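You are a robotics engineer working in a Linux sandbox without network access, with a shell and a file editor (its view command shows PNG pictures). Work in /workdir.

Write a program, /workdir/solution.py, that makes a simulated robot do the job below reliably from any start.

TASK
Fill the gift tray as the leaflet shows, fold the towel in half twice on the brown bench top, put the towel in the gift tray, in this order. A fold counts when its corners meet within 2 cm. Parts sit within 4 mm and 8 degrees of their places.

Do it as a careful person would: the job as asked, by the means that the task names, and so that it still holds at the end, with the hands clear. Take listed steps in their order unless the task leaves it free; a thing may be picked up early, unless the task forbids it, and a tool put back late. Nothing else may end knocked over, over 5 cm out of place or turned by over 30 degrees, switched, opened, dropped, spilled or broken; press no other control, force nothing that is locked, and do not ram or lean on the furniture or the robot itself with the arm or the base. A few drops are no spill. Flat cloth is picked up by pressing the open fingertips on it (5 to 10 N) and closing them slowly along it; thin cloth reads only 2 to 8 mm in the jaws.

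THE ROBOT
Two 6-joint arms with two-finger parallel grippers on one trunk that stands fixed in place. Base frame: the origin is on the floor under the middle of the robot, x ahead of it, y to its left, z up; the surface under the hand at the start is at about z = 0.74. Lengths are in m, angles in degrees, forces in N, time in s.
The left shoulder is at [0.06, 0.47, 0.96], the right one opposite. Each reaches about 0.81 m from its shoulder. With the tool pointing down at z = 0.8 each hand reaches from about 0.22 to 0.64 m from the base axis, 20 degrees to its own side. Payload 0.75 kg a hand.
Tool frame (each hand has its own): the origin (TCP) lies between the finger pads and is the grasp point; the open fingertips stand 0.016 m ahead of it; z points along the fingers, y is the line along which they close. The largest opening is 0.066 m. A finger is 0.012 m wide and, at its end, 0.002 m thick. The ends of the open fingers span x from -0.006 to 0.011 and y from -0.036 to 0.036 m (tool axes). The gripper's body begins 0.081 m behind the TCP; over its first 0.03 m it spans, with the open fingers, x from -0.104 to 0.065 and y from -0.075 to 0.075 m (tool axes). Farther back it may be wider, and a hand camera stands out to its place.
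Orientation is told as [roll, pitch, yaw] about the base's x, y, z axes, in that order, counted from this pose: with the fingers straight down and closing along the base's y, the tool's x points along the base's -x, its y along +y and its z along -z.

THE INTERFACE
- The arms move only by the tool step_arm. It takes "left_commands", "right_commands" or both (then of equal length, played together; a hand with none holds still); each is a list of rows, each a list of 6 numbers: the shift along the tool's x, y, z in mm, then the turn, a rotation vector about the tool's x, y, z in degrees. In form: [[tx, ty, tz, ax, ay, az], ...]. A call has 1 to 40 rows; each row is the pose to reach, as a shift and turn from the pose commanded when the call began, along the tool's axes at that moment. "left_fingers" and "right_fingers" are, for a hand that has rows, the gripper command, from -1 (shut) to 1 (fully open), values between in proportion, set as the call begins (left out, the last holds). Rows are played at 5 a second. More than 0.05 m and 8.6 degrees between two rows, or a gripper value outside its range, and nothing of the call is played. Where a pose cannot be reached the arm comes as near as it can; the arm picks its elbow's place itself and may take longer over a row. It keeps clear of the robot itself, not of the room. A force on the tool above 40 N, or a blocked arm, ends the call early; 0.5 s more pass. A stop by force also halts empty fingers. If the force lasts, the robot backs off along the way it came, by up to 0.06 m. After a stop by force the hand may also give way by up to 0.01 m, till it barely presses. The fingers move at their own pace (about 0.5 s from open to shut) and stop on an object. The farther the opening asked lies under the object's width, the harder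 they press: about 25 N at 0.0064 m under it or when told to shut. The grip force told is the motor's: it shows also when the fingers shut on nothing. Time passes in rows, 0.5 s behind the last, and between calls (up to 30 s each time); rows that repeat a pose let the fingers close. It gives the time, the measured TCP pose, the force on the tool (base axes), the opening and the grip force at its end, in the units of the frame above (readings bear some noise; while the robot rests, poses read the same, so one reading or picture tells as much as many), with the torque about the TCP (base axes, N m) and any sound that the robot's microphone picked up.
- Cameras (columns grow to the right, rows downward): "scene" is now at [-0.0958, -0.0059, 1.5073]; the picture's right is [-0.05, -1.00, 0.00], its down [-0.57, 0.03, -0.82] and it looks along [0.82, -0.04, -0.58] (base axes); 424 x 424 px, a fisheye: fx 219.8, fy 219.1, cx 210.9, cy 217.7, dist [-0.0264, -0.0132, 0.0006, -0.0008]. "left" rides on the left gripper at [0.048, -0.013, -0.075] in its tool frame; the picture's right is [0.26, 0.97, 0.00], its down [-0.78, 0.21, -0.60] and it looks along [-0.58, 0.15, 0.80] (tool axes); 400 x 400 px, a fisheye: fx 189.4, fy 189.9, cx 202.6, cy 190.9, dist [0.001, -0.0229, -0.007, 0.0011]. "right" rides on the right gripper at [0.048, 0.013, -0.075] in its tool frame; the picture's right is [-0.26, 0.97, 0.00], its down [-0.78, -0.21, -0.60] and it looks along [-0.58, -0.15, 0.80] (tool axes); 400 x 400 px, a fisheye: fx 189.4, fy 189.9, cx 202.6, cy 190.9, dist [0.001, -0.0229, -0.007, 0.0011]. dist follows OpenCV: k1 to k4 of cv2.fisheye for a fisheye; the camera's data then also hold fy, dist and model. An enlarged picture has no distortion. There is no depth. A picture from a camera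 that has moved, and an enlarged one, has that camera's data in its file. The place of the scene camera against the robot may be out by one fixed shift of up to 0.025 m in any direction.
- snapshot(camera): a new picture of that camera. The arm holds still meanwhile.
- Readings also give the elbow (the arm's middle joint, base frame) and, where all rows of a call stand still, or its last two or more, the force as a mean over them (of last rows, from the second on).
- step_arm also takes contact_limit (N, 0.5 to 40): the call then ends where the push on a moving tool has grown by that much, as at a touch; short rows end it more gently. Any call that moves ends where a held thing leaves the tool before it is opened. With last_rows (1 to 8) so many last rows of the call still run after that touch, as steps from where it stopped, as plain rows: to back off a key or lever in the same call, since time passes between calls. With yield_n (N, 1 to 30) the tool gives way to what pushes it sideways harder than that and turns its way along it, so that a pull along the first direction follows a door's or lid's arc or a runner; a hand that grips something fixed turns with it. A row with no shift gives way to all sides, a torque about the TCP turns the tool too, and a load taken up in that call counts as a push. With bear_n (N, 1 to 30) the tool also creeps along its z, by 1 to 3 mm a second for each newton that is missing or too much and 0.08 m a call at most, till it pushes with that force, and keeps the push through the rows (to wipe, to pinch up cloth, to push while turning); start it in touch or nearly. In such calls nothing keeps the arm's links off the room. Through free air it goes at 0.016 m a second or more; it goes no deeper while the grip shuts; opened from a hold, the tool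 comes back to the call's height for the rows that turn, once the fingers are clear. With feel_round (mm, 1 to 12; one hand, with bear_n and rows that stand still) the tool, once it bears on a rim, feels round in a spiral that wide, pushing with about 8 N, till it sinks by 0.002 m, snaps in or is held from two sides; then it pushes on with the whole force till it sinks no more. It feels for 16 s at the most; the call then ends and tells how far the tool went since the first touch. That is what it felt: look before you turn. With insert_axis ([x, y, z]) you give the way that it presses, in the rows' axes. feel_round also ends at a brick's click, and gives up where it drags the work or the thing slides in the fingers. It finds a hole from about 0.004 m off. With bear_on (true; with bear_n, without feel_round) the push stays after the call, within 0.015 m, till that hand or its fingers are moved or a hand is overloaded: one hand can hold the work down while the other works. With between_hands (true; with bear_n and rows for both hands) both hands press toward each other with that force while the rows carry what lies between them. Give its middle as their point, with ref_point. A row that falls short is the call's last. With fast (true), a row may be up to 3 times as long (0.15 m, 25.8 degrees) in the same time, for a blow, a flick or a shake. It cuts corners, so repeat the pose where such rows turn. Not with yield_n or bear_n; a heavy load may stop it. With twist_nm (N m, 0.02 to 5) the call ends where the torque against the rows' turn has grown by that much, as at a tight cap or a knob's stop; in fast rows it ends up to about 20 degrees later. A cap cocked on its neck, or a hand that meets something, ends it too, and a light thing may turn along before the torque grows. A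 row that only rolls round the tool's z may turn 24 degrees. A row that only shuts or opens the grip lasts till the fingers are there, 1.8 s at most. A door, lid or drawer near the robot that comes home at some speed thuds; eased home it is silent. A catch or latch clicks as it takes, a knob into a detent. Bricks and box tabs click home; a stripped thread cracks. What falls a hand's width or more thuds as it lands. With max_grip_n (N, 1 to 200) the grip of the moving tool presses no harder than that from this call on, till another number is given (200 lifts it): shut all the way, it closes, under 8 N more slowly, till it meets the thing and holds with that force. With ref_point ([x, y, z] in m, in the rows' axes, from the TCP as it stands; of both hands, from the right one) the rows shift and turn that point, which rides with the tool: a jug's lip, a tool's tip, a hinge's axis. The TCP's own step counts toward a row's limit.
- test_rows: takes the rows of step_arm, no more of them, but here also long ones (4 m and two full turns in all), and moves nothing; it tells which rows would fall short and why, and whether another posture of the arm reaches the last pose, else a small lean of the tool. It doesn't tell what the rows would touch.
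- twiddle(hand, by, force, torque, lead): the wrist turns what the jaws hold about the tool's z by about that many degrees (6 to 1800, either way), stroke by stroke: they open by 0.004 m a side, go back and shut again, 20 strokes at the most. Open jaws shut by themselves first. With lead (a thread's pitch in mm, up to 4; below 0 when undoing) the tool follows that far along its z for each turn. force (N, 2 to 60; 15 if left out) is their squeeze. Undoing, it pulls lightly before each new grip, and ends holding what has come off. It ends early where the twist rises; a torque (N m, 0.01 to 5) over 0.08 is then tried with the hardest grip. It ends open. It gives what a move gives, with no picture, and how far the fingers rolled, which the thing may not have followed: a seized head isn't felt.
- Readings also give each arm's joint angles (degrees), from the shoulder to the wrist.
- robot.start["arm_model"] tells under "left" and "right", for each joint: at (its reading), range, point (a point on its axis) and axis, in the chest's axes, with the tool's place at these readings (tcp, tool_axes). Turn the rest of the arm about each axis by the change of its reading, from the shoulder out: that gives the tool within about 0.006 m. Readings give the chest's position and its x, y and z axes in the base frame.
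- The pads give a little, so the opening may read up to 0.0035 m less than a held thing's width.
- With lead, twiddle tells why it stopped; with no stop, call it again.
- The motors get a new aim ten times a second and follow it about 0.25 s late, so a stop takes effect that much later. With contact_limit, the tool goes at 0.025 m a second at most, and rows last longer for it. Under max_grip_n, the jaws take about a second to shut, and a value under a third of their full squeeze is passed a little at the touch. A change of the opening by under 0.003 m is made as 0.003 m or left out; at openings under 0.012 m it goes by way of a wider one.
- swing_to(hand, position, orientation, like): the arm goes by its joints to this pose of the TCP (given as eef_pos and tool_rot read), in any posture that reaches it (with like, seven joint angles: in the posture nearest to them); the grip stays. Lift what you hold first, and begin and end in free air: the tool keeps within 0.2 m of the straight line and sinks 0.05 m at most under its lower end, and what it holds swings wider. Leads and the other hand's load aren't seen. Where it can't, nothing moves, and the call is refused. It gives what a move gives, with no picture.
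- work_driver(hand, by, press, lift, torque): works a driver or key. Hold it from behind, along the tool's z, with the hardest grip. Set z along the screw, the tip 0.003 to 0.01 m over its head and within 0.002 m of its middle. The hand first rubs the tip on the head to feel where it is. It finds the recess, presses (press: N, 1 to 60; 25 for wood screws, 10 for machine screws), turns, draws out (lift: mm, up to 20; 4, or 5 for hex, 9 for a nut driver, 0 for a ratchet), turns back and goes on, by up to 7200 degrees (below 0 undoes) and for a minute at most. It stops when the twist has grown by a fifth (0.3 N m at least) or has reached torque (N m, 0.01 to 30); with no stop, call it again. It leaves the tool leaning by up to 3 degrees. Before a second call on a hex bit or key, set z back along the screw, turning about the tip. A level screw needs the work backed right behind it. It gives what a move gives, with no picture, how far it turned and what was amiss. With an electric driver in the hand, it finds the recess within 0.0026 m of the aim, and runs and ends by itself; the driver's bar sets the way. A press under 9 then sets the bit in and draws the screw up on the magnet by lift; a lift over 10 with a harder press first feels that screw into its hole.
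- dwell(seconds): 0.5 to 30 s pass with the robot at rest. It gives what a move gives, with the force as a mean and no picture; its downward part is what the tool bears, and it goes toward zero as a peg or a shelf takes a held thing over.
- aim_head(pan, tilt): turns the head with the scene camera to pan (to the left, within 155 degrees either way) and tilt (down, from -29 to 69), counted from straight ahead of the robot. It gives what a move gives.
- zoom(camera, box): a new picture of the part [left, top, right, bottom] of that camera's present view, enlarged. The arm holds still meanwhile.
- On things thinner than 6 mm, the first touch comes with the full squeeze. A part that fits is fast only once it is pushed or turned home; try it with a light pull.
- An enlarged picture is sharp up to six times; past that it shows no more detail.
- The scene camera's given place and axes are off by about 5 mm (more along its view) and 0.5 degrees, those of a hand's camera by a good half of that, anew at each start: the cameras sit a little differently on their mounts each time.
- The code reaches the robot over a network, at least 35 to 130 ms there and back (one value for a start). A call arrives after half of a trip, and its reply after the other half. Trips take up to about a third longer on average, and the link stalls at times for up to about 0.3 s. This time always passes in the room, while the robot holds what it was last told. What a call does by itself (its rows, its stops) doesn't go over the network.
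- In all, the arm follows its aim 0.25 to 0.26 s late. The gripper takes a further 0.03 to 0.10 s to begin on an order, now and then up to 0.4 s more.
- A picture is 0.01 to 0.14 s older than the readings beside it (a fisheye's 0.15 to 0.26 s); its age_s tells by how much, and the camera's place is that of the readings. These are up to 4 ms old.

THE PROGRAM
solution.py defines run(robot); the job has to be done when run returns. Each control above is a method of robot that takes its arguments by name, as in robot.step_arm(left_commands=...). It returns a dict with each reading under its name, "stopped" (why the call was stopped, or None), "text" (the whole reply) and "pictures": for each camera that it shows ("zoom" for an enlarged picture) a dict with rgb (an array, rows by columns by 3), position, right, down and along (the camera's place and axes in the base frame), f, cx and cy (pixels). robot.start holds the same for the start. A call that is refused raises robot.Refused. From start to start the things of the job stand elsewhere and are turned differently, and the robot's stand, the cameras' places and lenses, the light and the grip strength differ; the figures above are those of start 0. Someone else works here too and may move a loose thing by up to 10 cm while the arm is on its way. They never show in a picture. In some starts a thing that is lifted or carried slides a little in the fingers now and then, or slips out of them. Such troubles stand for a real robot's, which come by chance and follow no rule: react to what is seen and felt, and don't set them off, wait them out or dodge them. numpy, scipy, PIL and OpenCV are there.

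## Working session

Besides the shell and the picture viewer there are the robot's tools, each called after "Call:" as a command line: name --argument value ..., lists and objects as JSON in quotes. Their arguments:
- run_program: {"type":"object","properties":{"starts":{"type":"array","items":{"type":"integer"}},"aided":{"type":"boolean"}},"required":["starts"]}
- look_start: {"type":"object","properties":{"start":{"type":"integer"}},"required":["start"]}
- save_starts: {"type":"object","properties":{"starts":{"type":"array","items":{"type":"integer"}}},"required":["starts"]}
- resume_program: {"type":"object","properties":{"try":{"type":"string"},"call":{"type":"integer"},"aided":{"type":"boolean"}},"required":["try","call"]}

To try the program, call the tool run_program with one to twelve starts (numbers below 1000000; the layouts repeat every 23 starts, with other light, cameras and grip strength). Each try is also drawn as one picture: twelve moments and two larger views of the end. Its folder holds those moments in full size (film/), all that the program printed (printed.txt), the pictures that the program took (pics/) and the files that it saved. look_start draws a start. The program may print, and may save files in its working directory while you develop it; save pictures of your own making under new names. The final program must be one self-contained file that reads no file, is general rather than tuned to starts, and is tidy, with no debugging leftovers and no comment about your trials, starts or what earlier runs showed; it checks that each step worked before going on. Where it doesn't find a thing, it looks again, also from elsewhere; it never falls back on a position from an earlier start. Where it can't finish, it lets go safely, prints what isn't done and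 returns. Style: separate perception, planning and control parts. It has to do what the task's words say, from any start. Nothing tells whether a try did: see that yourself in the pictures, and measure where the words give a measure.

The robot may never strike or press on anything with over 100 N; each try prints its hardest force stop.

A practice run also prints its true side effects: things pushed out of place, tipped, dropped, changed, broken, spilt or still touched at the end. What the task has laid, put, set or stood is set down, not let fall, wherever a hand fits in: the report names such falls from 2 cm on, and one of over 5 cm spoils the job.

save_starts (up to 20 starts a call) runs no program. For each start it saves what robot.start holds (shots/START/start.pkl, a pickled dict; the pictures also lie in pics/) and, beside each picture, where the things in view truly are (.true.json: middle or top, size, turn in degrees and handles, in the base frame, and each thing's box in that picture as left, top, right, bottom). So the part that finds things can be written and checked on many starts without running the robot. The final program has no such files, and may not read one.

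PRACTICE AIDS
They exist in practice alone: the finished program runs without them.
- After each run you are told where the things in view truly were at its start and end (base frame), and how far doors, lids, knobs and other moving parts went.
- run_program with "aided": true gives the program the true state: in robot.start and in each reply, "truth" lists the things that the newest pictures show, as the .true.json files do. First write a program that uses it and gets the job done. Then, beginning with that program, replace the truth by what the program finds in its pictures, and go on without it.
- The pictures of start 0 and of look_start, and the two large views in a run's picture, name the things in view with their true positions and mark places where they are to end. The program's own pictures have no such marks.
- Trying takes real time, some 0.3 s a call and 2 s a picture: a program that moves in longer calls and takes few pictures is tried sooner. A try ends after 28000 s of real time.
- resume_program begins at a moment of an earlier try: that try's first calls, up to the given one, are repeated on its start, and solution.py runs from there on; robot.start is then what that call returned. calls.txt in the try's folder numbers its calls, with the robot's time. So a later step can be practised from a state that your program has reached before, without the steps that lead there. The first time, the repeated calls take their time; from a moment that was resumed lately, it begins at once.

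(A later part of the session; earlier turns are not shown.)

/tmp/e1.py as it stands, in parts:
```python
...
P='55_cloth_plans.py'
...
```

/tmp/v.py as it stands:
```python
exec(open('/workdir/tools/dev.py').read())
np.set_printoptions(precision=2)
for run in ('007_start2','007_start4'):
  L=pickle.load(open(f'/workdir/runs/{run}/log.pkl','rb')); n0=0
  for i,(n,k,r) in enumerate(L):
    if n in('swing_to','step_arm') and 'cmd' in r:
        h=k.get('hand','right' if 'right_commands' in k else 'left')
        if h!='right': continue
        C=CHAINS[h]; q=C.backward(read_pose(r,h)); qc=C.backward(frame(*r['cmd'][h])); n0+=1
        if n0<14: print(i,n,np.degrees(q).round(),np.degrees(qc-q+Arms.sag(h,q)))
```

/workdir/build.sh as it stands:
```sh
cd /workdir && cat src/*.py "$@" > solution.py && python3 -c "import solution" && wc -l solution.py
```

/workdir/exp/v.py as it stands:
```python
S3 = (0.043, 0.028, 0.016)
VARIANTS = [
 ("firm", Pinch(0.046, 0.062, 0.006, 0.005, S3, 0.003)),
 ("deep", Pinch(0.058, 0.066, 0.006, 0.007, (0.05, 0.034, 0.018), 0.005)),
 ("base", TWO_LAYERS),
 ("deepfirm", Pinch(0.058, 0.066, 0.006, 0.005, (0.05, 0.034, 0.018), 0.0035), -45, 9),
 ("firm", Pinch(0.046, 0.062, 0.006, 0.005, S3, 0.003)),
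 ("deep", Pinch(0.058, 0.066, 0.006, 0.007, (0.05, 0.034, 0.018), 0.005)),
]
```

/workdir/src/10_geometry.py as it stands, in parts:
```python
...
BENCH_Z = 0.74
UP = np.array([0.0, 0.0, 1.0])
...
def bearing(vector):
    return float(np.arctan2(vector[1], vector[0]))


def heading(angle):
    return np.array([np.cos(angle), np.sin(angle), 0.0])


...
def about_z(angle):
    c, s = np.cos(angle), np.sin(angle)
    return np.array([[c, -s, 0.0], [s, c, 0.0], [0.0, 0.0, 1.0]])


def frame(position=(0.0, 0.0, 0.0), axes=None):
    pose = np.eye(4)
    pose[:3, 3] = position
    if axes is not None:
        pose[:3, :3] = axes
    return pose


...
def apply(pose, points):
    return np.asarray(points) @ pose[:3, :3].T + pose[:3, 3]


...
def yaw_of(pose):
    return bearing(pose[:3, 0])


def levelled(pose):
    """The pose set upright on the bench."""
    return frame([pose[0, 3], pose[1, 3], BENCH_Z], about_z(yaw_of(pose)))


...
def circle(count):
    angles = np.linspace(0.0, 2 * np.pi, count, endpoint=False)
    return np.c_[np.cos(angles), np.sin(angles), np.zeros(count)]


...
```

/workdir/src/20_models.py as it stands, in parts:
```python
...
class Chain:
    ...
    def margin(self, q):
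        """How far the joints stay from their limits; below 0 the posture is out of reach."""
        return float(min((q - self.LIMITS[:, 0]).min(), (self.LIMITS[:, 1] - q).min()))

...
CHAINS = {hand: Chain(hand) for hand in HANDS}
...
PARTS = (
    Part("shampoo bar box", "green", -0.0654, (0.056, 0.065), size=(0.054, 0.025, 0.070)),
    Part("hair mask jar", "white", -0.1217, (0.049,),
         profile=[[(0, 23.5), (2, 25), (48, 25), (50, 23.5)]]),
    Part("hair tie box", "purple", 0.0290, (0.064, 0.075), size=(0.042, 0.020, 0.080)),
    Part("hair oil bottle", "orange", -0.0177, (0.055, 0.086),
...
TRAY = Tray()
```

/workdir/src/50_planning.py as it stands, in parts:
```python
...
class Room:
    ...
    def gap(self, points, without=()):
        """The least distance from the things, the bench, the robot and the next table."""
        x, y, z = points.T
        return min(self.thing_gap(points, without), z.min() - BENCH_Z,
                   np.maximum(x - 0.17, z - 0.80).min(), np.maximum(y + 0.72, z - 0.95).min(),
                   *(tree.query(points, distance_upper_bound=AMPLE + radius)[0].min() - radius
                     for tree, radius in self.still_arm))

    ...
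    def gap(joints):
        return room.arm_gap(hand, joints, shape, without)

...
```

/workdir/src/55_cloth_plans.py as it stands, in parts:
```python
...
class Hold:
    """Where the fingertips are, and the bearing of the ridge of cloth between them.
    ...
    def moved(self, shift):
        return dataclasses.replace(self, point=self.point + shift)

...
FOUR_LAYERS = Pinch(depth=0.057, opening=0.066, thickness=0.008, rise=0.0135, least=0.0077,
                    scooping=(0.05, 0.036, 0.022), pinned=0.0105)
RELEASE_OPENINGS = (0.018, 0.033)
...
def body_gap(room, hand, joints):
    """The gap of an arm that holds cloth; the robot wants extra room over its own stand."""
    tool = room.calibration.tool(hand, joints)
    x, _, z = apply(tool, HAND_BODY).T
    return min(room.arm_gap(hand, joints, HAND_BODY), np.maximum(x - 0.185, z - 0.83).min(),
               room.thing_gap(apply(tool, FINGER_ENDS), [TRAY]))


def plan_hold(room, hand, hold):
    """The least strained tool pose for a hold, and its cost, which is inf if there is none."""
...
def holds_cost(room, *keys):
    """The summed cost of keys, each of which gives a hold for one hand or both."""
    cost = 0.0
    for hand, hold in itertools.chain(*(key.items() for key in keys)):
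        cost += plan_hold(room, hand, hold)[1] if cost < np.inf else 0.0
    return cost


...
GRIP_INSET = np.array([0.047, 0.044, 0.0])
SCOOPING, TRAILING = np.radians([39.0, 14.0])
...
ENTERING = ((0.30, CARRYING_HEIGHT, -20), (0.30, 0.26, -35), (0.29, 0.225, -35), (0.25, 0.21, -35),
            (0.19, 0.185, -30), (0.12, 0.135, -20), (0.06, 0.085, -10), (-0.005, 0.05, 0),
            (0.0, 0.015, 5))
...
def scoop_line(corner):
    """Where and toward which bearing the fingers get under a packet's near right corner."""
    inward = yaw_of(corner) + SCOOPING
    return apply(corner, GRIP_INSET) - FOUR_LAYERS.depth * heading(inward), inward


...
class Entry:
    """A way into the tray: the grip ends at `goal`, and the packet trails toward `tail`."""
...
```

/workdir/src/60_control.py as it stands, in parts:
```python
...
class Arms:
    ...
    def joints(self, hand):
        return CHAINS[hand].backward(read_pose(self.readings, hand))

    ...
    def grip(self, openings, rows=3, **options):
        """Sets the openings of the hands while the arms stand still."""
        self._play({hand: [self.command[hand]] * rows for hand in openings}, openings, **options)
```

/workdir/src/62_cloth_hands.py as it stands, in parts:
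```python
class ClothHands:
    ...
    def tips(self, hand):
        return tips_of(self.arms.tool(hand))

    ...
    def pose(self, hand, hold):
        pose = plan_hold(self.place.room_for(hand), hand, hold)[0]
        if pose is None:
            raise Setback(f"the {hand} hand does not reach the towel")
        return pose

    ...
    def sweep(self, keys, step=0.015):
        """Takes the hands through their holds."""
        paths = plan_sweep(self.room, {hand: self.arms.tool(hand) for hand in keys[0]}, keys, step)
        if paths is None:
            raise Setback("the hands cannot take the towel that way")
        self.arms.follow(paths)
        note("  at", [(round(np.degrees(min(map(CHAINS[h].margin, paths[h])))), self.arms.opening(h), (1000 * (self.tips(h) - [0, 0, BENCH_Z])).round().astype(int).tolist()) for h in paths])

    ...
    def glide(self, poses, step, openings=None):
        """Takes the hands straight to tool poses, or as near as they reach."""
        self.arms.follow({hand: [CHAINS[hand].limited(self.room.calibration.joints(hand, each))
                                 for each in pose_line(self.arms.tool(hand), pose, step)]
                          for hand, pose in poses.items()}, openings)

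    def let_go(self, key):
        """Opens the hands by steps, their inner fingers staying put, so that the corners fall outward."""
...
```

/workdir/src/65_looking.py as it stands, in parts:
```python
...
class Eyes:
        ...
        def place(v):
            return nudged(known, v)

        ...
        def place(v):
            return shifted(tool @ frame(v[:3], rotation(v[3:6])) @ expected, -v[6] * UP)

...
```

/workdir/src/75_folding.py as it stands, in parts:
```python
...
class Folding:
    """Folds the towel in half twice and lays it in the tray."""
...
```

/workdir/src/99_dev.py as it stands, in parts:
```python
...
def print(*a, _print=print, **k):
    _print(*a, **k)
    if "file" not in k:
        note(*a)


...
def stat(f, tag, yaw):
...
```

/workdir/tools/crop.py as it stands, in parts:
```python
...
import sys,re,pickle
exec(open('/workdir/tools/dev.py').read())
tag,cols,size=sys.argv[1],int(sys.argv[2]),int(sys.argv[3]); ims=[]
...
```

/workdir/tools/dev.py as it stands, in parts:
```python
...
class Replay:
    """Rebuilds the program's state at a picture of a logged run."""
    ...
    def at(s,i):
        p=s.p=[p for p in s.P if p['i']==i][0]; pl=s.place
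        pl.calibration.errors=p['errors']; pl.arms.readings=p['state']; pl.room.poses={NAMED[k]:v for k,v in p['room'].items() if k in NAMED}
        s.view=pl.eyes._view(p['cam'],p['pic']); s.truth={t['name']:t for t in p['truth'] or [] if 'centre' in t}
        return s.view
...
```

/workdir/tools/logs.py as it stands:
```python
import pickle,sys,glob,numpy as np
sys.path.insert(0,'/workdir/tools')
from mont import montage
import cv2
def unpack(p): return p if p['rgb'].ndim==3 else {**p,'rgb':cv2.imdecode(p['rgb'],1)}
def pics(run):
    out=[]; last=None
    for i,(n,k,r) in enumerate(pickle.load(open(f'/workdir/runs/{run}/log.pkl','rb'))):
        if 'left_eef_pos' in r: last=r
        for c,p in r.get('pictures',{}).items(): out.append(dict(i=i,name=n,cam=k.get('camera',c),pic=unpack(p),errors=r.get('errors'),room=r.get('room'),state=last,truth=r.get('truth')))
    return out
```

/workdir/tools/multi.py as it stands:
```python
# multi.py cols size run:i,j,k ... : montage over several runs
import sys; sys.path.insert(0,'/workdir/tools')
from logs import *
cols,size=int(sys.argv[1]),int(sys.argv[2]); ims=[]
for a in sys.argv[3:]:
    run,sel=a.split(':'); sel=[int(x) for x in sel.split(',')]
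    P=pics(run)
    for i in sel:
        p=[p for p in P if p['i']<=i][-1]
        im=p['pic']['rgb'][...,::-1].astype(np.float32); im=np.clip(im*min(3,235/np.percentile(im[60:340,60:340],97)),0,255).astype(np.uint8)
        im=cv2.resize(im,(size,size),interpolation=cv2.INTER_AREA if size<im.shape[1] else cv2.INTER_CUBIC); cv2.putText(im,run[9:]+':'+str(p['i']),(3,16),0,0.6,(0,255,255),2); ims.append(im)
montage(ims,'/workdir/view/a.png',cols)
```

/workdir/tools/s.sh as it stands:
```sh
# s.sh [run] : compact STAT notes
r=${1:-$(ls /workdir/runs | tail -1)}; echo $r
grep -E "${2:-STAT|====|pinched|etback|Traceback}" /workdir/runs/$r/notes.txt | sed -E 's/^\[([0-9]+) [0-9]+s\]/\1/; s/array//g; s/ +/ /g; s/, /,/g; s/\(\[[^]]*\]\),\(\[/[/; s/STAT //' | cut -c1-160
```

Call:
resume_program --try "084_start33" --call 332 --aided true

```text
start 33: the program ran to its end; ended at 717 s after 33 calls; force stops 0; side effects: none; picture: runs/085_start33/film.png
truly, at the start (base frame, m): gift tray middle [0.478, -0.345, 0.76], turned -5.0 degrees; hair mask jar middle [0.304, -0.05, 0.765], turned -170.0 degrees; shampoo bar box middle [0.471, 0.058, 0.775], turned 73.0 degrees; hair oil bottle middle [0.421, -0.09, 0.785], turned -14.0 degrees; hair tie box middle [0.526, -0.119, 0.78], turned -69.0 degrees; hair mist bottle middle [0.498, -0.021, 0.789], turned -75.0 degrees; conditioner bottle middle [0.603, -0.099, 0.799], turned 2.0 degrees; towel middle [0.376, 0.276, 0.758], its own corners [[0.275, 0.381, 0.743], [0.384, 0.295, 0.743], [0.523, 0.169, 0.743], [0.274, 0.146, 0.743]], 37% lying open; brown bench top top [0.605, 0.02, 0.74], turned -90.0 degrees; gift tray top [0.51, -0.348, 0.744], turned -5.0 degrees
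truly, at the end (base frame, m): gift tray middle [0.477, -0.344, 0.76], turned -5.0 degrees; hair mask jar middle [0.379, -0.458, 0.769], turned 170.0 degrees; shampoo bar box middle [0.384, -0.402, 0.779], turned 175.0 degrees; hair oil bottle middle [0.388, -0.354, 0.789], turned 15.0 degrees; hair tie box middle [0.392, -0.307, 0.784], turned -6.0 degrees; hair mist bottle middle [0.396, -0.262, 0.793], turned -50.0 degrees; conditioner bottle middle [0.399, -0.21, 0.803], turned 43.0 degrees; towel middle [0.544, -0.121, 0.765], its own corners [[0.576, -0.181, 0.795], [0.591, -0.19, 0.743], [0.599, -0.185, 0.749], [0.6, -0.191, 0.751]], 17% lying open; brown bench top top [0.605, 0.02, 0.74], turned -90.0 degrees; gift tray top [0.51, -0.347, 0.744], turned -5.0 degrees; gift set leaflet middle [0.794, -0.177, 0.873], turned -86.0 degrees
```

Call:
resume_program --try "084_start38" --call 310 --aided true

```text
start 38: the program ran to its end; ended at 665 s after 33 calls; force stops 0; side effects: none; picture: runs/086_start38/film.png
truly, at the start (base frame, m): gift tray middle [0.436, -0.301, 0.76], turned -88.0 degrees; hair mask jar middle [0.316, -0.009, 0.765], turned -15.0 degrees; shampoo bar box middle [0.448, 0.063, 0.775], turned 68.0 degrees; hair oil bottle middle [0.275, 0.09, 0.785], turned 10.0 degrees; hair tie box middle [0.338, -0.131, 0.78], turned 54.0 degrees; hair mist bottle middle [0.47, -0.078, 0.789], turned -114.0 degrees; conditioner bottle middle [0.549, -0.01, 0.799], turned 73.0 degrees; towel middle [0.413, 0.318, 0.758], its own corners [[0.296, 0.407, 0.743], [0.415, 0.34, 0.743], [0.577, 0.243, 0.743], [0.338, 0.172, 0.743]], 35% lying open; brown bench top top [0.555, 0.07, 0.74], turned -90.0 degrees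; gift tray top [0.437, -0.334, 0.744], turned -88.0 degrees; gift set leaflet middle [0.757, -0.28, 0.873], turned -82.0 degrees
truly, at the end (base frame, m): gift tray middle [0.434, -0.302, 0.76], turned -88.0 degrees; hair mask jar middle [0.308, -0.219, 0.769], turned -13.0 degrees; shampoo bar box middle [0.365, -0.217, 0.779], turned 92.0 degrees; hair oil bottle middle [0.414, -0.215, 0.789], turned -64.0 degrees; hair tie box middle [0.46, -0.214, 0.784], turned 92.0 degrees; hair mist bottle middle [0.506, -0.211, 0.793], turned -141.0 degrees; conditioner bottle middle [0.558, -0.209, 0.803], turned 30.0 degrees; towel middle [0.551, -0.087, 0.76], its own corners [[0.606, -0.163, 0.77], [0.622, -0.165, 0.743], [0.623, -0.168, 0.748], [0.619, -0.163, 0.767]], 19% lying open; brown bench top top [0.555, 0.07, 0.74], turned -90.0 degrees; gift tray top [0.436, -0.335, 0.744], turned -88.0 degrees; gift set leaflet middle [0.757, -0.28, 0.873], turned -82.0 degrees
```

```bash
cd /workdir; for r in $(ls runs | tail -2); do sh tools/s.sh $r "STAT|  at |etback|line"; done
```

```text
085_start33
7 at [(14,0.0328,[494,-68,113]),(17,0.0328,[582,122,112])]
8 packet 63 c2 [508,-94,3] c1 [9,18,35] c3 [0,-5,7] c4 [-7,-10,14] tips [[227,31,112],[17,24,113]] [0.0328,0.0328] gaps [32,5,20,9,25,13]
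11 at [(17,0.0116,[469,-5,19])]
12 at [(18,0.0118,[488,-50,22])]
13 at [(19,0.0118,[501,-87,24])]
14 at [(19,0.0118,[503,-98,78])]
15 h22 63 c2 [534,-121,3] c1 [4,17,33] c3 [2,-6,7] c4 [-5,-12,14] tips [[7,38,78]] [0.0328,0.0118] gaps [30,6,17,9,22,13]
17 at [(17,0.0116,[470,-4,18])]
18 at [(17,0.0116,[483,-49,17])]
19 at [(18,0.0118,[499,-87,19])]
20 at [(19,0.0118,[504,-99,76])]
21 h18 63 c2 [589,-168,3] c1 [-3,17,33] c3 [4,-5,8] c4 [-3,-13,12] tips [[23,107,76]] [0.0328,0.0118] gaps [29,6,17,10,22,13]
23 at [(17,0.0116,[472,-4,16])]
24 at [(17,0.0116,[481,-44,15])]
25 at [(18,0.0116,[497,-84,16])]
26 at [(18,0.0118,[503,-99,77])]
27 h14 63 c2 [591,-190,3] c1 [2,20,57] c3 [9,-4,12] c4 [4,-7,13] tips [[43,119,77]] [0.0328,0.0118] gaps [27,10,20,6,25,8]
29 at [(17,0.0118,[473,-6,11])]
30 at [(17,0.0118,[483,-49,5])]
31 at [(18,0.0118,[497,-88,7])]
32 at [(19,0.0118,[504,-99,77])]
33 h10 63 c2 [591,-190,3] c1 [1,17,55] c3 [8,-5,9] c4 [3,-8,11] tips [[42,119,77]] [0.0328,0.0118] gaps [26,9,17,6,23,9]
086_start38
7 at [(10,0.0326,[500,-37,112]),(19,0.0333,[570,171,115])]
8 packet 70 c2 [523,-62,3] c1 [17,19,31] c3 [-3,0,8] c4 [4,4,27] tips [[235,36,115],[15,30,112]] [0.0333,0.0326] gaps [21,3,26,8,28,5]
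11 at [(16,0.0126,[472,21,22])]
12 at [(16,0.0122,[489,-20,19])]
13 at [(17,0.0126,[507,-57,20])]
14 at [(18,0.0126,[512,-66,80])]
15 h22 70 c2 [539,-79,3] c1 [4,18,30] c3 [-2,0,8] c4 [4,5,27] tips [[2,30,80]] [0.0333,0.0126] gaps [13,2,18,7,18,6]
17 at [(16,0.0122,[471,22,19])]
18 at [(16,0.0122,[489,-19,15])]
19 at [(17,0.0122,[506,-57,17])]
20 at [(18,0.0126,[511,-67,79])]
21 h18 70 c2 [594,-125,3] c1 [-2,17,30] c3 [-3,-1,8] c4 [1,5,27] tips [[26,98,79]] [0.0333,0.0126] gaps [13,3,17,7,18,5]
23 at [(15,0.0122,[470,23,16])]
24 at [(15,0.0122,[487,-16,14])]
25 at [(16,0.0122,[504,-54,14])]
26 at [(18,0.0126,[511,-68,79])]
27 h14 70 c2 [622,-161,3] c1 [-3,16,29] c3 [-2,-2,8] c4 [1,4,26] tips [[49,137,79]] [0.0333,0.0126] gaps [13,3,16,6,18,4]
29 at [(15,0.0126,[472,21,11])]
30 at [(15,0.0122,[488,-20,6])]
31 at [(16,0.0122,[503,-57,7])]
32 at [(17,0.0126,[513,-68,80])]
33 h10 70 c2 [622,-165,3] c1 [-4,16,30] c3 [-2,-2,8] c4 [1,4,27] tips [[53,136,80]] [0.0333,0.0126] gaps [13,3,16,6,18,4]
```

```bash
cd /workdir && cat > exp/w2.py <<'E'

def landed_key(f):
    r, l = f.hands.tips("right"), f.hands.tips("left")
    yaw = bearing(l - r) - np.radians(1.5)
    return yaw, {"right": Hold(r, yaw - np.radians(40), np.radians(30)), "left": Hold(l, yaw + np.radians(40))}


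def experiment(place):
    f = Folding(place)
    yaw, key = landed_key(f)
    h, hold = f.hands, key["right"]
    go = lambda hold, x, y, z: {"right": hold.moved(about_z(yaw) @ [x, y, z])}
    if V == 1:
        place.arms.grip({"right": 0.012})
        h.sweep([go(hold, -0.045, -0.015, -0.004)], 0.006)
        h.sweep([go(hold, -0.055, -0.02, 0.02), go(hold, -0.055, -0.02, 0.08)], 0.012)
    if V == 2:
        for opening in RELEASE_OPENINGS:
            opened = hold.opened(opening - 0.005)
            h.glide({"right": h.pose("right", opened)}, 0.004, {"right": opening})
        h.sweep([go(opened, -0.04, -0.01, -0.006)], 0.006)
        h.sweep([go(opened, -0.05, -0.01, 0.02), go(opened, -0.05, -0.01, 0.08)], 0.012)
    if V == 3:
        h.let_go({"right": hold})
        stat(f, "free", yaw)
        place.arms.grip({"right": 0.012})
        blade = Hold(hold.point * [1, 1, 0] + BENCH_Z * UP, yaw - np.radians(65))
        h.sweep([go(blade, 0.07, -0.018, 0.07), go(blade, 0.07, -0.018, 0.04), go(blade, 0.06, -0.018, 0.018)], 0.008)
        h.sweep([go(blade, -0.03, -0.018, 0.018)], 0.006)
        h.sweep([go(blade, -0.04, -0.018, 0.04), go(blade, -0.04, -0.018, 0.09)], 0.012)
    h.let_go({"left": key["left"]})
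    stat(f, "packet", yaw)
E
cat > tools/v.sh <<'E'
# v.sh expfile V : build with a variant
cd /workdir; echo "V = $2" > exp/v.py; sh build.sh $1 exp/v.py
E
sh tools/v.sh exp/w2.py 1
```

```text
3096 solution.py
```

Call:
resume_program --try "084_start33" --call 332 --aided true

```text
start 33: the program ran to its end; ended at 649 s after 11 calls; force stops 0; side effects: none; picture: runs/087_start33/film.png
truly, at the start (base frame, m): gift tray middle [0.478, -0.345, 0.76], turned -5.0 degrees; hair mask jar middle [0.304, -0.05, 0.765], turned -170.0 degrees; shampoo bar box middle [0.471, 0.058, 0.775], turned 73.0 degrees; hair oil bottle middle [0.421, -0.09, 0.785], turned -14.0 degrees; hair tie box middle [0.526, -0.119, 0.78], turned -69.0 degrees; hair mist bottle middle [0.498, -0.021, 0.789], turned -75.0 degrees; conditioner bottle middle [0.603, -0.099, 0.799], turned 2.0 degrees; towel middle [0.376, 0.276, 0.758], its own corners [[0.275, 0.381, 0.743], [0.384, 0.295, 0.743], [0.523, 0.169, 0.743], [0.274, 0.146, 0.743]], 37% lying open; brown bench top top [0.605, 0.02, 0.74], turned -90.0 degrees; gift tray top [0.51, -0.348, 0.744], turned -5.0 degrees
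truly, at the end (base frame, m): gift tray middle [0.477, -0.344, 0.76], turned -5.0 degrees; hair mask jar middle [0.379, -0.457, 0.769], turned 170.0 degrees; shampoo bar box middle [0.384, -0.402, 0.779], turned 175.0 degrees; hair oil bottle middle [0.388, -0.354, 0.789], turned 15.0 degrees; hair tie box middle [0.392, -0.307, 0.784], turned -6.0 degrees; hair mist bottle middle [0.396, -0.262, 0.793], turned -50.0 degrees; conditioner bottle middle [0.399, -0.209, 0.803], turned 43.0 degrees; towel middle [0.499, 0.034, 0.752], its own corners [[0.498, -0.077, 0.772], [0.508, -0.094, 0.743], [0.513, -0.095, 0.747], [0.517, -0.098, 0.755]], 28% lying open; brown bench top top [0.605, 0.02, 0.74], turned -90.0 degrees; gift tray top [0.51, -0.347, 0.744], turned -5.0 degrees; gift set leaflet middle [0.794, -0.177, 0.873], turned -86.0 degrees
```

```bash
cd /workdir; sh tools/v.sh exp/w2.py 2
```

```text
3096 solution.py
```

Call:
resume_program --try "084_start33" --call 332 --aided true

```text
start 33: the program ran to its end; ended at 651 s after 12 calls; force stops 0; side effects: none; picture: runs/088_start33/film.png
truly, at the start (base frame, m): gift tray middle [0.478, -0.345, 0.76], turned -5.0 degrees; hair mask jar middle [0.304, -0.05, 0.765], turned -170.0 degrees; shampoo bar box middle [0.471, 0.058, 0.775], turned 73.0 degrees; hair oil bottle middle [0.421, -0.09, 0.785], turned -14.0 degrees; hair tie box middle [0.526, -0.119, 0.78], turned -69.0 degrees; hair mist bottle middle [0.498, -0.021, 0.789], turned -75.0 degrees; conditioner bottle middle [0.603, -0.099, 0.799], turned 2.0 degrees; towel middle [0.376, 0.276, 0.758], its own corners [[0.275, 0.381, 0.743], [0.384, 0.295, 0.743], [0.523, 0.169, 0.743], [0.274, 0.146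, 0.743]], 37% lying open; brown bench top top [0.605, 0.02, 0.74], turned -90.0 degrees; gift tray top [0.51, -0.348, 0.744], turned -5.0 degrees
truly, at the end (base frame, m): gift tray middle [0.477, -0.344, 0.76], turned -5.0 degrees; hair mask jar middle [0.379, -0.457, 0.769], turned 170.0 degrees; shampoo bar box middle [0.384, -0.402, 0.779], turned 175.0 degrees; hair oil bottle middle [0.388, -0.354, 0.789], turned 15.0 degrees; hair tie box middle [0.392, -0.307, 0.784], turned -6.0 degrees; hair mist bottle middle [0.396, -0.262, 0.793], turned -50.0 degrees; conditioner bottle middle [0.399, -0.209, 0.803], turned 43.0 degrees; towel middle [0.498, 0.034, 0.752], its own corners [[0.498, -0.075, 0.774], [0.508, -0.094, 0.743], [0.514, -0.095, 0.747], [0.517, -0.099, 0.755]], 28% lying open; brown bench top top [0.605, 0.02, 0.74], turned -90.0 degrees; gift tray top [0.51, -0.347, 0.744], turned -5.0 degrees; gift set leaflet middle [0.794, -0.177, 0.873], turned -86.0 degrees
```

```bash
cd /workdir && sh tools/v.sh exp/w2.py 3
```

```text
3096 solution.py
```

Call:
resume_program --try "084_start33" --call 332 --aided true

```text
start 33: the program ran to its end; ended at 665 s after 16 calls; force stops 0; side effects: none; picture: runs/089_start33/film.png
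truly, at the start (base frame, m): gift tray middle [0.478, -0.345, 0.76], turned -5.0 degrees; hair mask jar middle [0.304, -0.05, 0.765], turned -170.0 degrees; shampoo bar box middle [0.471, 0.058, 0.775], turned 73.0 degrees; hair oil bottle middle [0.421, -0.09, 0.785], turned -14.0 degrees; hair tie box middle [0.526, -0.119, 0.78], turned -69.0 degrees; hair mist bottle middle [0.498, -0.021, 0.789], turned -75.0 degrees; conditioner bottle middle [0.603, -0.099, 0.799], turned 2.0 degrees; towel middle [0.376, 0.276, 0.758], its own corners [[0.275, 0.381, 0.743], [0.384, 0.295, 0.743], [0.523, 0.169, 0.743], [0.274, 0.146, 0.743]], 37% lying open; brown bench top top [0.605, 0.02, 0.74], turned -90.0 degrees; gift tray top [0.51, -0.348, 0.744], turned -5.0 degrees
truly, at the end (base frame, m): gift tray middle [0.477, -0.344, 0.76], turned -5.0 degrees; hair mask jar middle [0.379, -0.457, 0.769], turned 170.0 degrees; shampoo bar box middle [0.384, -0.402, 0.779], turned 175.0 degrees; hair oil bottle middle [0.388, -0.354, 0.789], turned 15.0 degrees; hair tie box middle [0.392, -0.307, 0.784], turned -6.0 degrees; hair mist bottle middle [0.396, -0.262, 0.793], turned -50.0 degrees; conditioner bottle middle [0.399, -0.209, 0.803], turned 43.0 degrees; towel middle [0.492, 0.028, 0.752], its own corners [[0.485, -0.095, 0.767], [0.501, -0.1, 0.743], [0.506, -0.102, 0.748], [0.515, -0.102, 0.755]], 28% lying open; brown bench top top [0.605, 0.02, 0.74], turned -90.0 degrees; gift tray top [0.51, -0.347, 0.744], turned -5.0 degrees; gift set leaflet middle [0.794, -0.177, 0.873], turned -86.0 degrees
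```

```bash
cd /workdir; for r in $(ls runs | tail -3); do sh tools/s.sh $r "STAT|etback|line"; done
```

```text
087_start33
11 packet 63 c2 [508,-94,3] c1 [11,17,32] c3 [1,-5,7] c4 [0,-10,15] tips [[226,31,113],[-28,15,105]] [0.0328,0.0118] gaps [28,5,20,5,23,10]
088_start33
12 packet 63 c2 [508,-94,3] c1 [13,17,34] c3 [2,-6,7] c4 [0,-10,15] tips [[227,30,113],[-32,14,105]] [0.0328,0.0328] gaps [31,6,21,5,26,10]
089_start33
8 free 63 c2 [508,-94,3] c1 [11,16,33] c3 [1,-5,7] c4 [0,-13,15] tips [[218,41,24],[18,25,114]] [0.004,0.0328] gaps [30,5,19,8,23,13]
16 packet 63 c2 [501,-100,3] c1 [-3,17,27] c3 [0,-5,8] c4 [4,-13,15] tips [[236,27,112],[-5,12,90]] [0.0328,0.0118] gaps [31,5,17,9,22,14]
```

```bash
cd /workdir && for s in 33 38 42 43 37 29; do grep -h "STAT raised\|STAT nipped" runs/084_start$s/notes.txt | cut -c2-4 | tr '\n' ','; echo; done; python3 tools/multi.py 3 520 084_start33:324,330 084_start38:302,308 084_start42:352,358
```

```text
324,330,
302,308,
352,358,
352,358,
299,305,
333,339,
```

View /workdir/view/a.png

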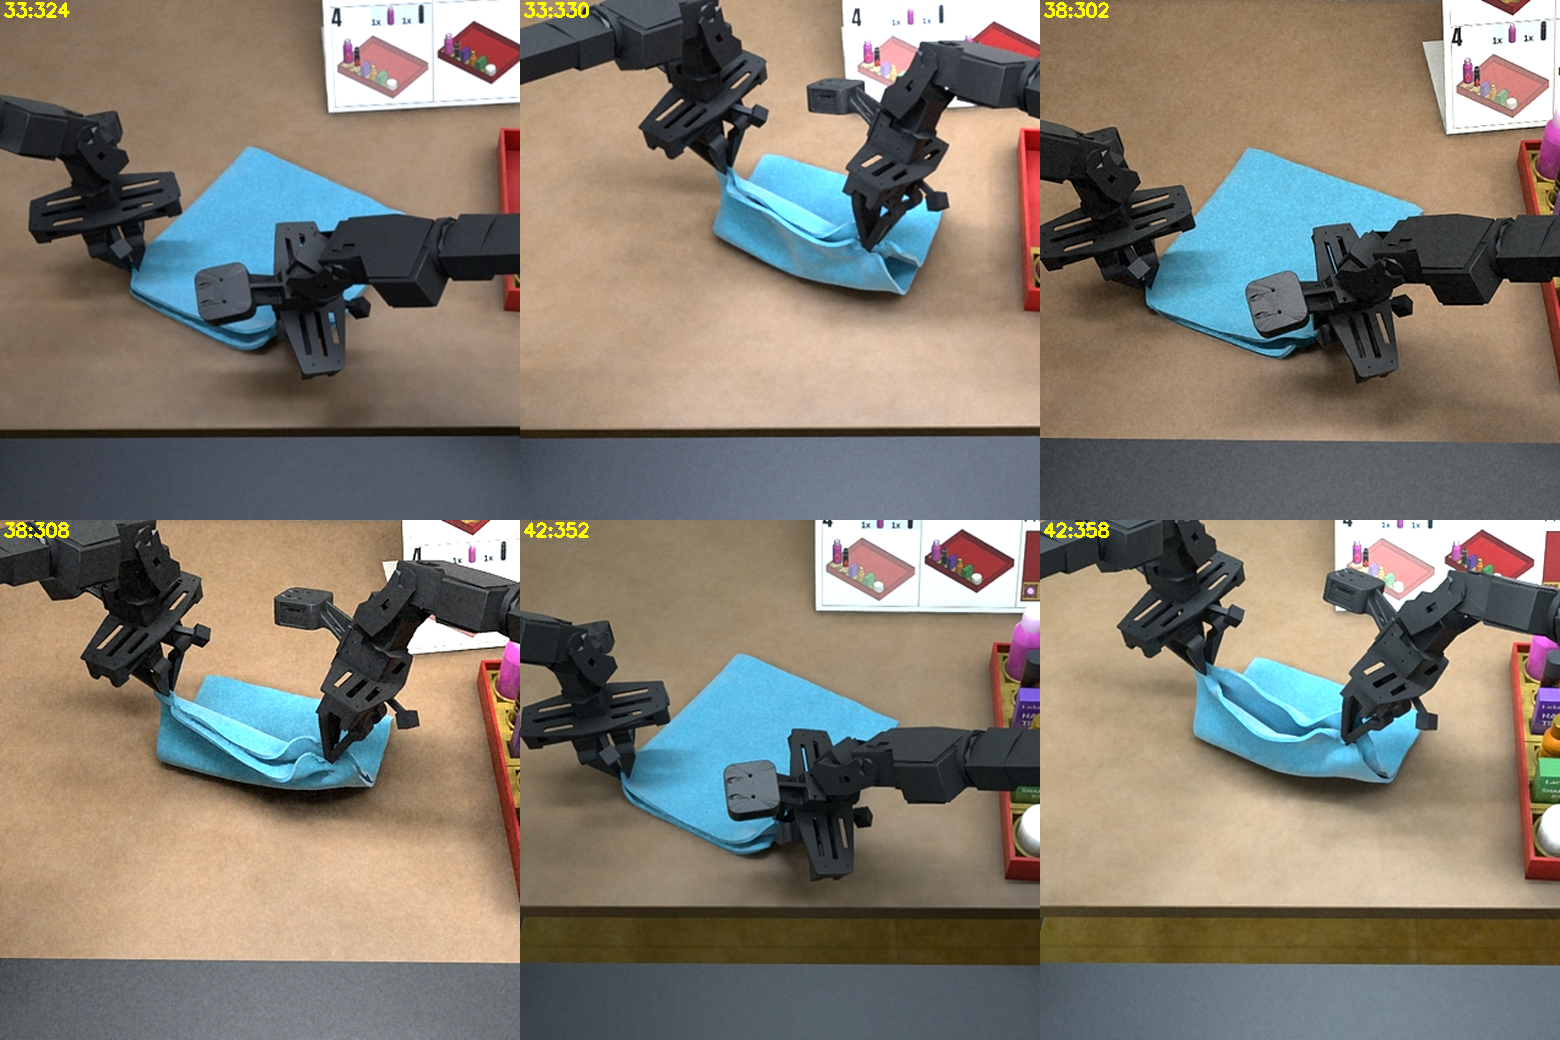

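```bash
cd /workdir && cat > /tmp/a.py <<'E'
exec(open('/workdir/tools/dev.py').read())
R=Replay('084_start39'); R.at(342); room=R.place.room; room.bench_edge=0.205
for flip in (False,True):
    print('flip',flip)
    for yaw in (55,65,75):
        print(yaw,[[round(min(9,FOUR_LAYERS.cost(room,'right',*scoop_line(frame([x,y,BENCH_Z],about_z(np.radians(yaw)))),flip)),1) for x in (0.44,0.47,0.50,0.53,0.56)] for y in (-0.02,-0.06,-0.10)])
c=frame([.524,-.074,BENCH_Z],about_z(np.radians(75)))
for flip in (False,True):
  for p in (FOUR_LAYERS,dataclasses.replace(FOUR_LAYERS,opening=0.022,rise=0.0105)):
    pose,cost=plan_hold(room,'right',p.hold(*scoop_line(c),flip)); print(flip,cost,None if pose is None else np.degrees(room.calibration.joints('right',pose)))
import glob
for run in sorted(glob.glob('/workdir/runs/08[24]_*')):
    run=run.split('/')[-1]; R=Replay(run); R.at(R.P[-1]['i']); room=R.place.room
    out=[]
    for flip,end in itertools.product((False,True),(-1,1)):
        bay = levelled(room.poses[TRAY] @ frame(TRAY.BAY, about_z(end * np.pi / 2)))
        entry = Entry(apply(bay, GRIP_INSET - [0.122, 0.073, 0.0]), yaw_of(bay) + TRAILING, flip)
        hanging = entry.goal + ENTERING[0][0] * heading(entry.tail) + np.vstack([0.05 * circle(8) + height * UP for height in (0.07, 0.15, 0.22)])
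        out.append(round(float(100 * max(0.0, 0.02 - room.gap(hanging, [TRAY, *PARTS]))+holds_cost(room, *(entry.key(*key) for key in ENTERING))),1))
    print(run,int(run.split('start')[1])%23,round(np.degrees(yaw_of(room.poses[TRAY]))),out)
E
python3 /tmp/a.py; grep -n "class Chain" -A48 src/20_models.py | head -80
```

```text
flip False
55 [[np.float64(0.0), np.float64(0.1), np.float64(0.1), np.float64(0.3), np.float64(1.1)], [np.float64(0.0), np.float64(0.0), np.float64(0.1), np.float64(0.1), np.float64(0.2)], [np.float64(0.0), np.float64(0.0), np.float64(0.0), np.float64(0.0), np.float64(0.1)]]
65 [[np.float64(0.0), np.float64(0.1), np.float64(0.1), np.float64(0.2), np.float64(0.5)], [np.float64(0.0), np.float64(0.0), np.float64(0.0), np.float64(0.1), np.float64(0.2)], [np.float64(0.0), np.float64(0.0), np.float64(0.0), np.float64(0.0), np.float64(0.2)]]
75 [[np.float64(0.0), np.float64(0.1), np.float64(0.1), np.float64(0.2), np.float64(0.4)], [np.float64(0.0), np.float64(0.0), np.float64(0.0), np.float64(0.1), np.float64(0.2)], [np.float64(0.0), np.float64(0.0), np.float64(0.0), np.float64(0.2), np.float64(0.5)]]
flip True
55 [[np.float64(0.0), np.float64(0.1), np.float64(0.1), np.float64(0.2), np.float64(1.2)], [np.float64(0.1), np.float64(0.0), np.float64(0.1), np.float64(0.1), np.float64(0.2)], [np.float64(0.9), np.float64(0.8), np.float64(0.1), np.float64(0.1), np.float64(0.1)]]
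65 [[np.float64(0.1), np.float64(0.1), np.float64(0.1), np.float64(0.2), np.float64(0.3)], [9, 9, 9, 9, 9], [np.float64(1.2), np.float64(1.1), np.float64(1.1), 9, 9]]
75 [[9, 9, 9, 9, 9], [np.float64(0.1), np.float64(0.2), np.float64(0.2), np.float64(0.4), np.float64(0.7)], [np.float64(0.1), np.float64(0.2), np.float64(0.2), np.float64(0.8), np.float64(1.7)]]
False 0.048661507262939746 [41.1 50.3 72.3  9.5 32.1 17.4]
False 0.06505780365675262 [37.2 52.5 71.7 43.  33.9 -8.6]
True 0.15390472885526724 [  42.3   47.6   80.3    4.1   21.  -156.8]
True 0.23385316760744973 [ 39.2  48.8  82.7  59.5  19.1 155.7]
082_start0 0 173 [0.1, 0.2, 0.6, 0.1]
082_start12 12 -90 [1.1, 2.9, 1.1, 2.9]
082_start17 17 8 [0.6, 0.0, 0.6, 0.5]
082_start18 18 -84 [0.3, 2.6, 0.2, 2.5]
082_start19 19 -93 [0.1, 0.9, 0.1, 0.9]
082_start2 2 90 [3.1, 0.7, 3.1, 0.7]
082_start21 21 81 [1.6, 1.0, 1.6, 1.0]
082_start3 3 5 [0.5, 0.1, 0.5, 0.9]
082_start4 4 -142 [0.0, 0.4, 0.4, 0.4]
082_start5 5 -97 [0.0, 2.4, 0.2, 2.3]
082_start7 7 91 [3.1, 0.0, 3.3, 0.0]
082_start8 8 -65 [1.1, 0.4, 0.6, 0.5]
084_start24 1 -95 [0.1, 1.5, 0.0, 1.5]
084_start29 6 79 [1.0, 0.0, 0.9, 0.0]
084_start32 9 -95 [1.0, 0.6, 1.0, 0.6]
084_start33 10 -5 [0.3, 0.0, 0.1, 0.8]
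084_start34 11 -158 [0.0, 0.4, 0.5, 0.2]
084_start36 13 -116 [0.0, 1.4, 0.0, 1.4]
084_start37 14 24 [0.5, 0.0, 0.5, 0.4]
084_start38 15 -88 [1.1, 2.8, 1.2, 2.8]
084_start39 16 -74 [1.0, 0.9, 0.0, 0.9]
084_start42 19 -93 [0.1, 0.9, 0.1, 0.9]
084_start43 20 26 [0.5, 0.0, 0.5, 0.5]
084_start45 22 -103 [0.1, 2.5, 0.1, 2.5]
12:class Chain:
13-    """Kinematics of one arm: waist, shoulder, elbow and a spherical wrist (radians)."""
14-
15-    UPPER, FORE, HAND = 0.3059, 0.3, 0.1997
16-    UPPER_RISE = np.arctan2(0.3, 0.06)
17-    MOUNT = np.array([[0.0, 0.0, 1.0], [0.0, 1.0, 0.0], [-1.0, 0.0, 0.0]])
18-    LIMITS = np.radians([[-170, 170], [-100, 67], [22, 160], [-120, 120], [10, 122], [-168, 168]])
19-
20-    def __init__(self, hand):
21-        self.sign = -SIDE[hand]
22-        self.shoulder = np.array([0.06, 0.47 * SIDE[hand], 0.96])
23-
24-    def links(self, q):
25-        """Elbow, wrist and tool pose at these joint angles."""
26-        waist = about_z(self.sign * q[0])
27-        elbow = self.shoulder + self.UPPER * (waist @ about_y(q[1] - self.UPPER_RISE))[:, 0]
28-        axes = waist @ about_y(q[1] + q[2] - np.pi / 2)
29-        wrist = elbow + self.FORE * axes[:, 0]
30-        axes = axes @ about_x(self.sign * q[3]) @ about_y(q[4]) @ about_x(self.sign * q[5])
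31-        return elbow, wrist, frame(wrist + self.HAND * axes[:, 0], axes @ self.MOUNT)
32-
33-    def forward(self, q):
34-        return self.links(q)[2]
35-
36-    def backward(self, pose):
37-        """Joint angles for a tool pose; the arm stretches toward one that is too far."""
38-        wrist = pose[:3, 3] - self.HAND * pose[:3, 2] - self.shoulder
39-        span = np.clip(np.linalg.norm(wrist), 0.05, self.UPPER + self.FORE - 1e-6)
40-        azimuth, rise = bearing(wrist), np.arctan2(wrist[2], np.hypot(wrist[0], wrist[1]))
41-        excess = self.UPPER ** 2 - self.FORE ** 2
42-        upper = rise + np.arccos(min(1.0, (span ** 2 + excess) / (2 * self.UPPER * span)))
43-        fore = rise - np.arccos(min(1.0, (span ** 2 - excess) / (2 * self.FORE * span)))
44-        turn = (about_z(azimuth) @ about_y(-fore)).T @ pose[:3, :3] @ self.MOUNT.T
45-        return np.array([self.sign * azimuth, self.UPPER_RISE - upper,
46-                         np.pi / 2 - self.UPPER_RISE + upper - fore,
47-                         self.sign * np.arctan2(turn[1, 0], -turn[2, 0]),
48-                         np.arccos(np.clip(turn[0, 0], -1.0, 1.0)),
49-                         self.sign * np.arctan2(turn[0, 1], turn[0, 2])])
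50-
51-    def margin(self, q):
52-        """How far the joints stay from their limits; below 0 the posture is out of reach."""
53-        return float(min((q - self.LIMITS[:, 0]).min(), (self.LIMITS[:, 1] - q).min()))
54-
55-    def limited(self, q):
56-        return np.clip(q, self.LIMITS[:, 0] + 0.05, self.LIMITS[:, 1] - 0.05)
57-
58-
59-CHAINS = {hand: Chain(hand) for hand in HANDS}
60-
```

```bash
cd /workdir && cat > /tmp/a.py <<'E'
exec(open('/workdir/tools/dev.py').read())
for run in ('084_start39','084_start38','082_start21','082_start12','084_start32'):
    R=Replay(run); R.at(R.P[-1]['i']); room=R.place.room
    for end in (-1,1):
        bay = levelled(room.poses[TRAY] @ frame(TRAY.BAY, about_z(end * np.pi / 2)))
        entry = Entry(apply(bay, GRIP_INSET - [0.122, 0.073, 0.0]), yaw_of(bay) + TRAILING, False)
        hanging = entry.goal + ENTERING[0][0] * heading(entry.tail) + np.vstack([0.05 * circle(8) + height * UP for height in (0.07, 0.15, 0.22)])
        P=[plan_hold(room,'right',entry.key(*k)['right']) for k in ENTERING]
        if sum(c for _,c in P)>2: continue
        print(run,end,'gap',round(room.gap(hanging,[TRAY,*PARTS]),3),[round(float(c),1) for _,c in P],'roll',[round(np.degrees(room.calibration.joints('right',p)[5])) for p,_ in P],'margin',[round(np.degrees(CHAINS['right'].margin(room.calibration.joints('right',p)))) for p,_ in P],'bg',[round(1000*body_gap(room,'right',room.calibration.joints('right',p))) for p,_ in P])
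E
python3 /tmp/a.py; grep -n "bench_edge" src/*.py | grep -v 98_ | cut -c1-170; sed -n '/^class Room/,/^def plan_travel/p' src/50_planning.py | head -120
```

```text
084_start39 -1 gap 0.07 [0.1, 0.2, 0.2, 0.2, 0.1, 0.0, 0.0, 0.0, 0.3] roll [-154, 161, 159, 159, 149, -149, -137, -127, -130] margin [14, 7, 9, 9, 12, 19, 31, 23, 24] bg [40, 40, 40, 40, 40, 40, 40, 24, 18]
084_start39 1 gap 0.041 [0.3, 0.2, 0.2, 0.1, 0.0, 0.0, 0.0, 0.0, 0.0] roll [51, 52, 53, 53, 54, 55, 53, 44, 37] margin [16, 21, 21, 19, 20, 22, 37, 36, 26] bg [40, 40, 40, 40, 40, 40, 40, 40, 30]
084_start38 -1 gap 0.01 [0.0, 0.0, 0.0, 0.0, 0.0, 0.0, 0.0, 0.0, 0.0] roll [-106, -120, -118, -122, -125, -120, -113, -108, -117] margin [27, 18, 18, 18, 21, 25, 32, 30, 31] bg [40, 40, 40, 40, 40, 40, 40, 24, 27]
084_start38 1 gap -0.001 [0.2, 0.2, 0.2, 0.1, 0.0, 0.0, 0.0, 0.0, 0.0] roll [67, 67, 68, 69, 71, 74, 74, 70, 66] margin [21, 23, 23, 22, 22, 30, 45, 30, 22] bg [40, 40, 40, 40, 40, 40, 40, 40, 34]
082_start21 -1 gap 0.015 [0.3, 0.3, 0.2, 0.2, 0.1, 0.0, 0.0, 0.0, 0.0] roll [84, 84, 85, 86, 89, 91, 94, 100, 101] margin [19, 22, 22, 18, 19, 21, 34, 35, 34] bg [40, 40, 40, 40, 40, 40, 40, 24, 27]
082_start21 1 gap 0.01 [0.0, 0.0, 0.0, 0.0, 0.0, 0.0, 0.0, 0.0, 0.0] roll [-54, -30, -28, -35, -55, -74, -83, -88, -88] margin [35, 27, 22, 23, 22, 26, 37, 22, 20] bg [40, 40, 40, 40, 40, 40, 40, 40, 38]
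082_start12 -1 gap 0.01 [0.0, 0.0, 0.0, 0.0, 0.0, 0.0, 0.0, 0.0, 0.0] roll [-84, -79, -82, -92, -103, -107, -105, -104, -113] margin [31, 20, 19, 19, 21, 25, 34, 27, 29] bg [40, 40, 40, 40, 40, 40, 40, 24, 26]
082_start12 1 gap -0.001 [0.2, 0.2, 0.2, 0.1, 0.0, 0.0, 0.0, 0.0, 0.0] roll [70, 70, 70, 72, 74, 76, 78, 78, 76] margin [20, 19, 19, 24, 21, 26, 42, 32, 24] bg [40, 40, 40, 40, 40, 40, 40, 40, 33]
084_start32 -1 gap 0.011 [0.0, 0.0, 0.0, 0.0, 0.0, 0.0, 0.0, 0.0, 0.0] roll [-132, -149, -150, -148, -145, -135, -122, -115, -124] margin [22, 19, 18, 19, 21, 28, 34, 31, 31] bg [40, 40, 40, 40, 40, 40, 40, 24, 23]
084_start32 1 gap 0.06 [0.2, 0.2, 0.1, 0.1, 0.0, 0.0, 0.0, 0.0, 0.0] roll [61, 62, 63, 63, 65, 68, 67, 60, 54] margin [19, 22, 22, 21, 19, 31, 45, 30, 23] bg [40, 40, 40, 40, 40, 40, 40, 40, 34]
src/30_perception.py:275:def spot_bench_edge(view):
src/50_planning.py:18:        self.poses, self.seated, self.bench_edge = {}, [], 0.2
src/55_cloth_plans.py:248:                 + max(0.0, room.bench_edge + 0.022 - rim[:, 0].min()))
src/55_cloth_plans.py:264:    near = max(0.30, room.bench_edge + 0.035)
src/55_cloth_plans.py:292:        pose = (frame([x + max(0.275, room.bench_edge + 0.025), y, BENCH_Z], about_z(yaw))
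src/65_looking.py:62:        spots = np.array(list(itertools.product(np.arange(self.room.bench_edge, 0.86, spacing),
src/65_looking.py:76:                      & (spots[:, 0] > self.room.bench_edge + 0.055)]
src/70_filling.py:118:        self.room.bench_edge, leaflet = spot_bench_edge(view), spot_leaflet(view)
src/99_dev.py:135:    place.room.bench_edge = spot_bench_edge(place.eyes.glance("scene"))
class Room:
    """What stands on the bench, and how far an arm stays from it."""

    def __init__(self, calibration):
        self.calibration = calibration
        self.poses, self.seated, self.bench_edge = {}, [], 0.2
        self.still_arm = []

    def put_tray(self, pose):
        """Puts the tray, with the parts that sit in it, at a pose."""
        self.poses.update({TRAY: pose, **{part: pose @ TRAY.seat(part) for part in self.seated}})

    def seat(self, part):
        self.seated.append(part)
        self.put_tray(self.poses[TRAY])

    def changed(self, poses):
        """This room with some things moved, or gone where their pose is None."""
        room = copy.copy(self)
        room.poses = {thing: pose for thing, pose in {**self.poses, **poses}.items()
                      if pose is not None}
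        return room

    def beside(self, hand, joints):
        """This room with one arm standing still in it. The arms may pass each other closely."""
        room = copy.copy(self)
        room.still_arm = [(KDTree(apply(CHAINS[hand].forward(joints), HAND_BODY)), -0.015),
                          (KDTree(forearm_points(hand, joints)), WRIST_RADIUS - 0.015)]
        return room

    def gap(self, points, without=()):
        """The least distance from the things, the bench, the robot and the next table."""
        x, y, z = points.T
        return min(self.thing_gap(points, without), z.min() - BENCH_Z,
                   np.maximum(x - 0.17, z - 0.80).min(), np.maximum(y + 0.72, z - 0.95).min(),
                   *(tree.query(points, distance_upper_bound=AMPLE + radius)[0].min() - radius
                     for tree, radius in self.still_arm))

    def thing_gap(self, points, without=()):
        """The least distance of the points from the things on the bench, AMPLE at the most."""
        gap = AMPLE
        for thing, pose in self.poses.items():
            if thing in without:
                continue
            low, high = apply(pose, thing.bounds).min(0), apply(pose, thing.bounds).max(0)
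            near = points[np.all((points > low - AMPLE) & (points < high + AMPLE), axis=1)]
            if len(near):
                gap = min(gap, thing.distance(apply(inverse(pose), near)).min())
        return float(gap)

    def reach(self, hand, tool):
        """How far the joints stay from their limits at this tool pose, in radians."""
        return CHAINS[hand].margin(self.calibration.joints(hand, tool))

    def arm_gap(self, hand, joints, shape, without=()):
        """The gap of an arm whose tool carries the points `shape`."""
        return min(self.gap(apply(self.calibration.tool(hand, joints), shape), without),
                   self.gap(forearm_points(hand, joints), without) - WRIST_RADIUS)


def eased(count):
    """Shares of a way for `count` rows that start and end gently."""
    share = np.arange(1, count + 1) / count
    return share - 0.6 * np.sin(2 * np.pi * share) / (2 * np.pi)


def joint_line(hand, start, end, step=ROW_STEP):
    """Rows of joint angles that sweep from one posture to another."""
    poses = [CHAINS[hand].forward(start + share * (end - start)) for share in np.linspace(0, 1, 9)]
    moves = np.array([difference(b, a) for a, b in itertools.pairwise(poses)])
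    count = 8 * 1.6 * max(np.linalg.norm(moves[:, :3], axis=1).max() / (1.4 * step),
                          np.linalg.norm(moves[:, 3:], axis=1).max() / ROW_TURN)
    return [start + share * (end - start) for share in eased(max(1, int(np.ceil(count))))]


def pose_line(start, end, step=ROW_STEP):
    """Tool poses along the straight line from one to another."""
    change = difference(end, start)
    count = 1.6 * max(np.linalg.norm(change[:3]) / (1.4 * step), np.linalg.norm(change[3:]) / ROW_TURN)
    return [nudged(start, share * change) for share in eased(max(1, int(np.ceil(count))))]


def plan_travel(room, hand, start, end, shape, without=()):
```

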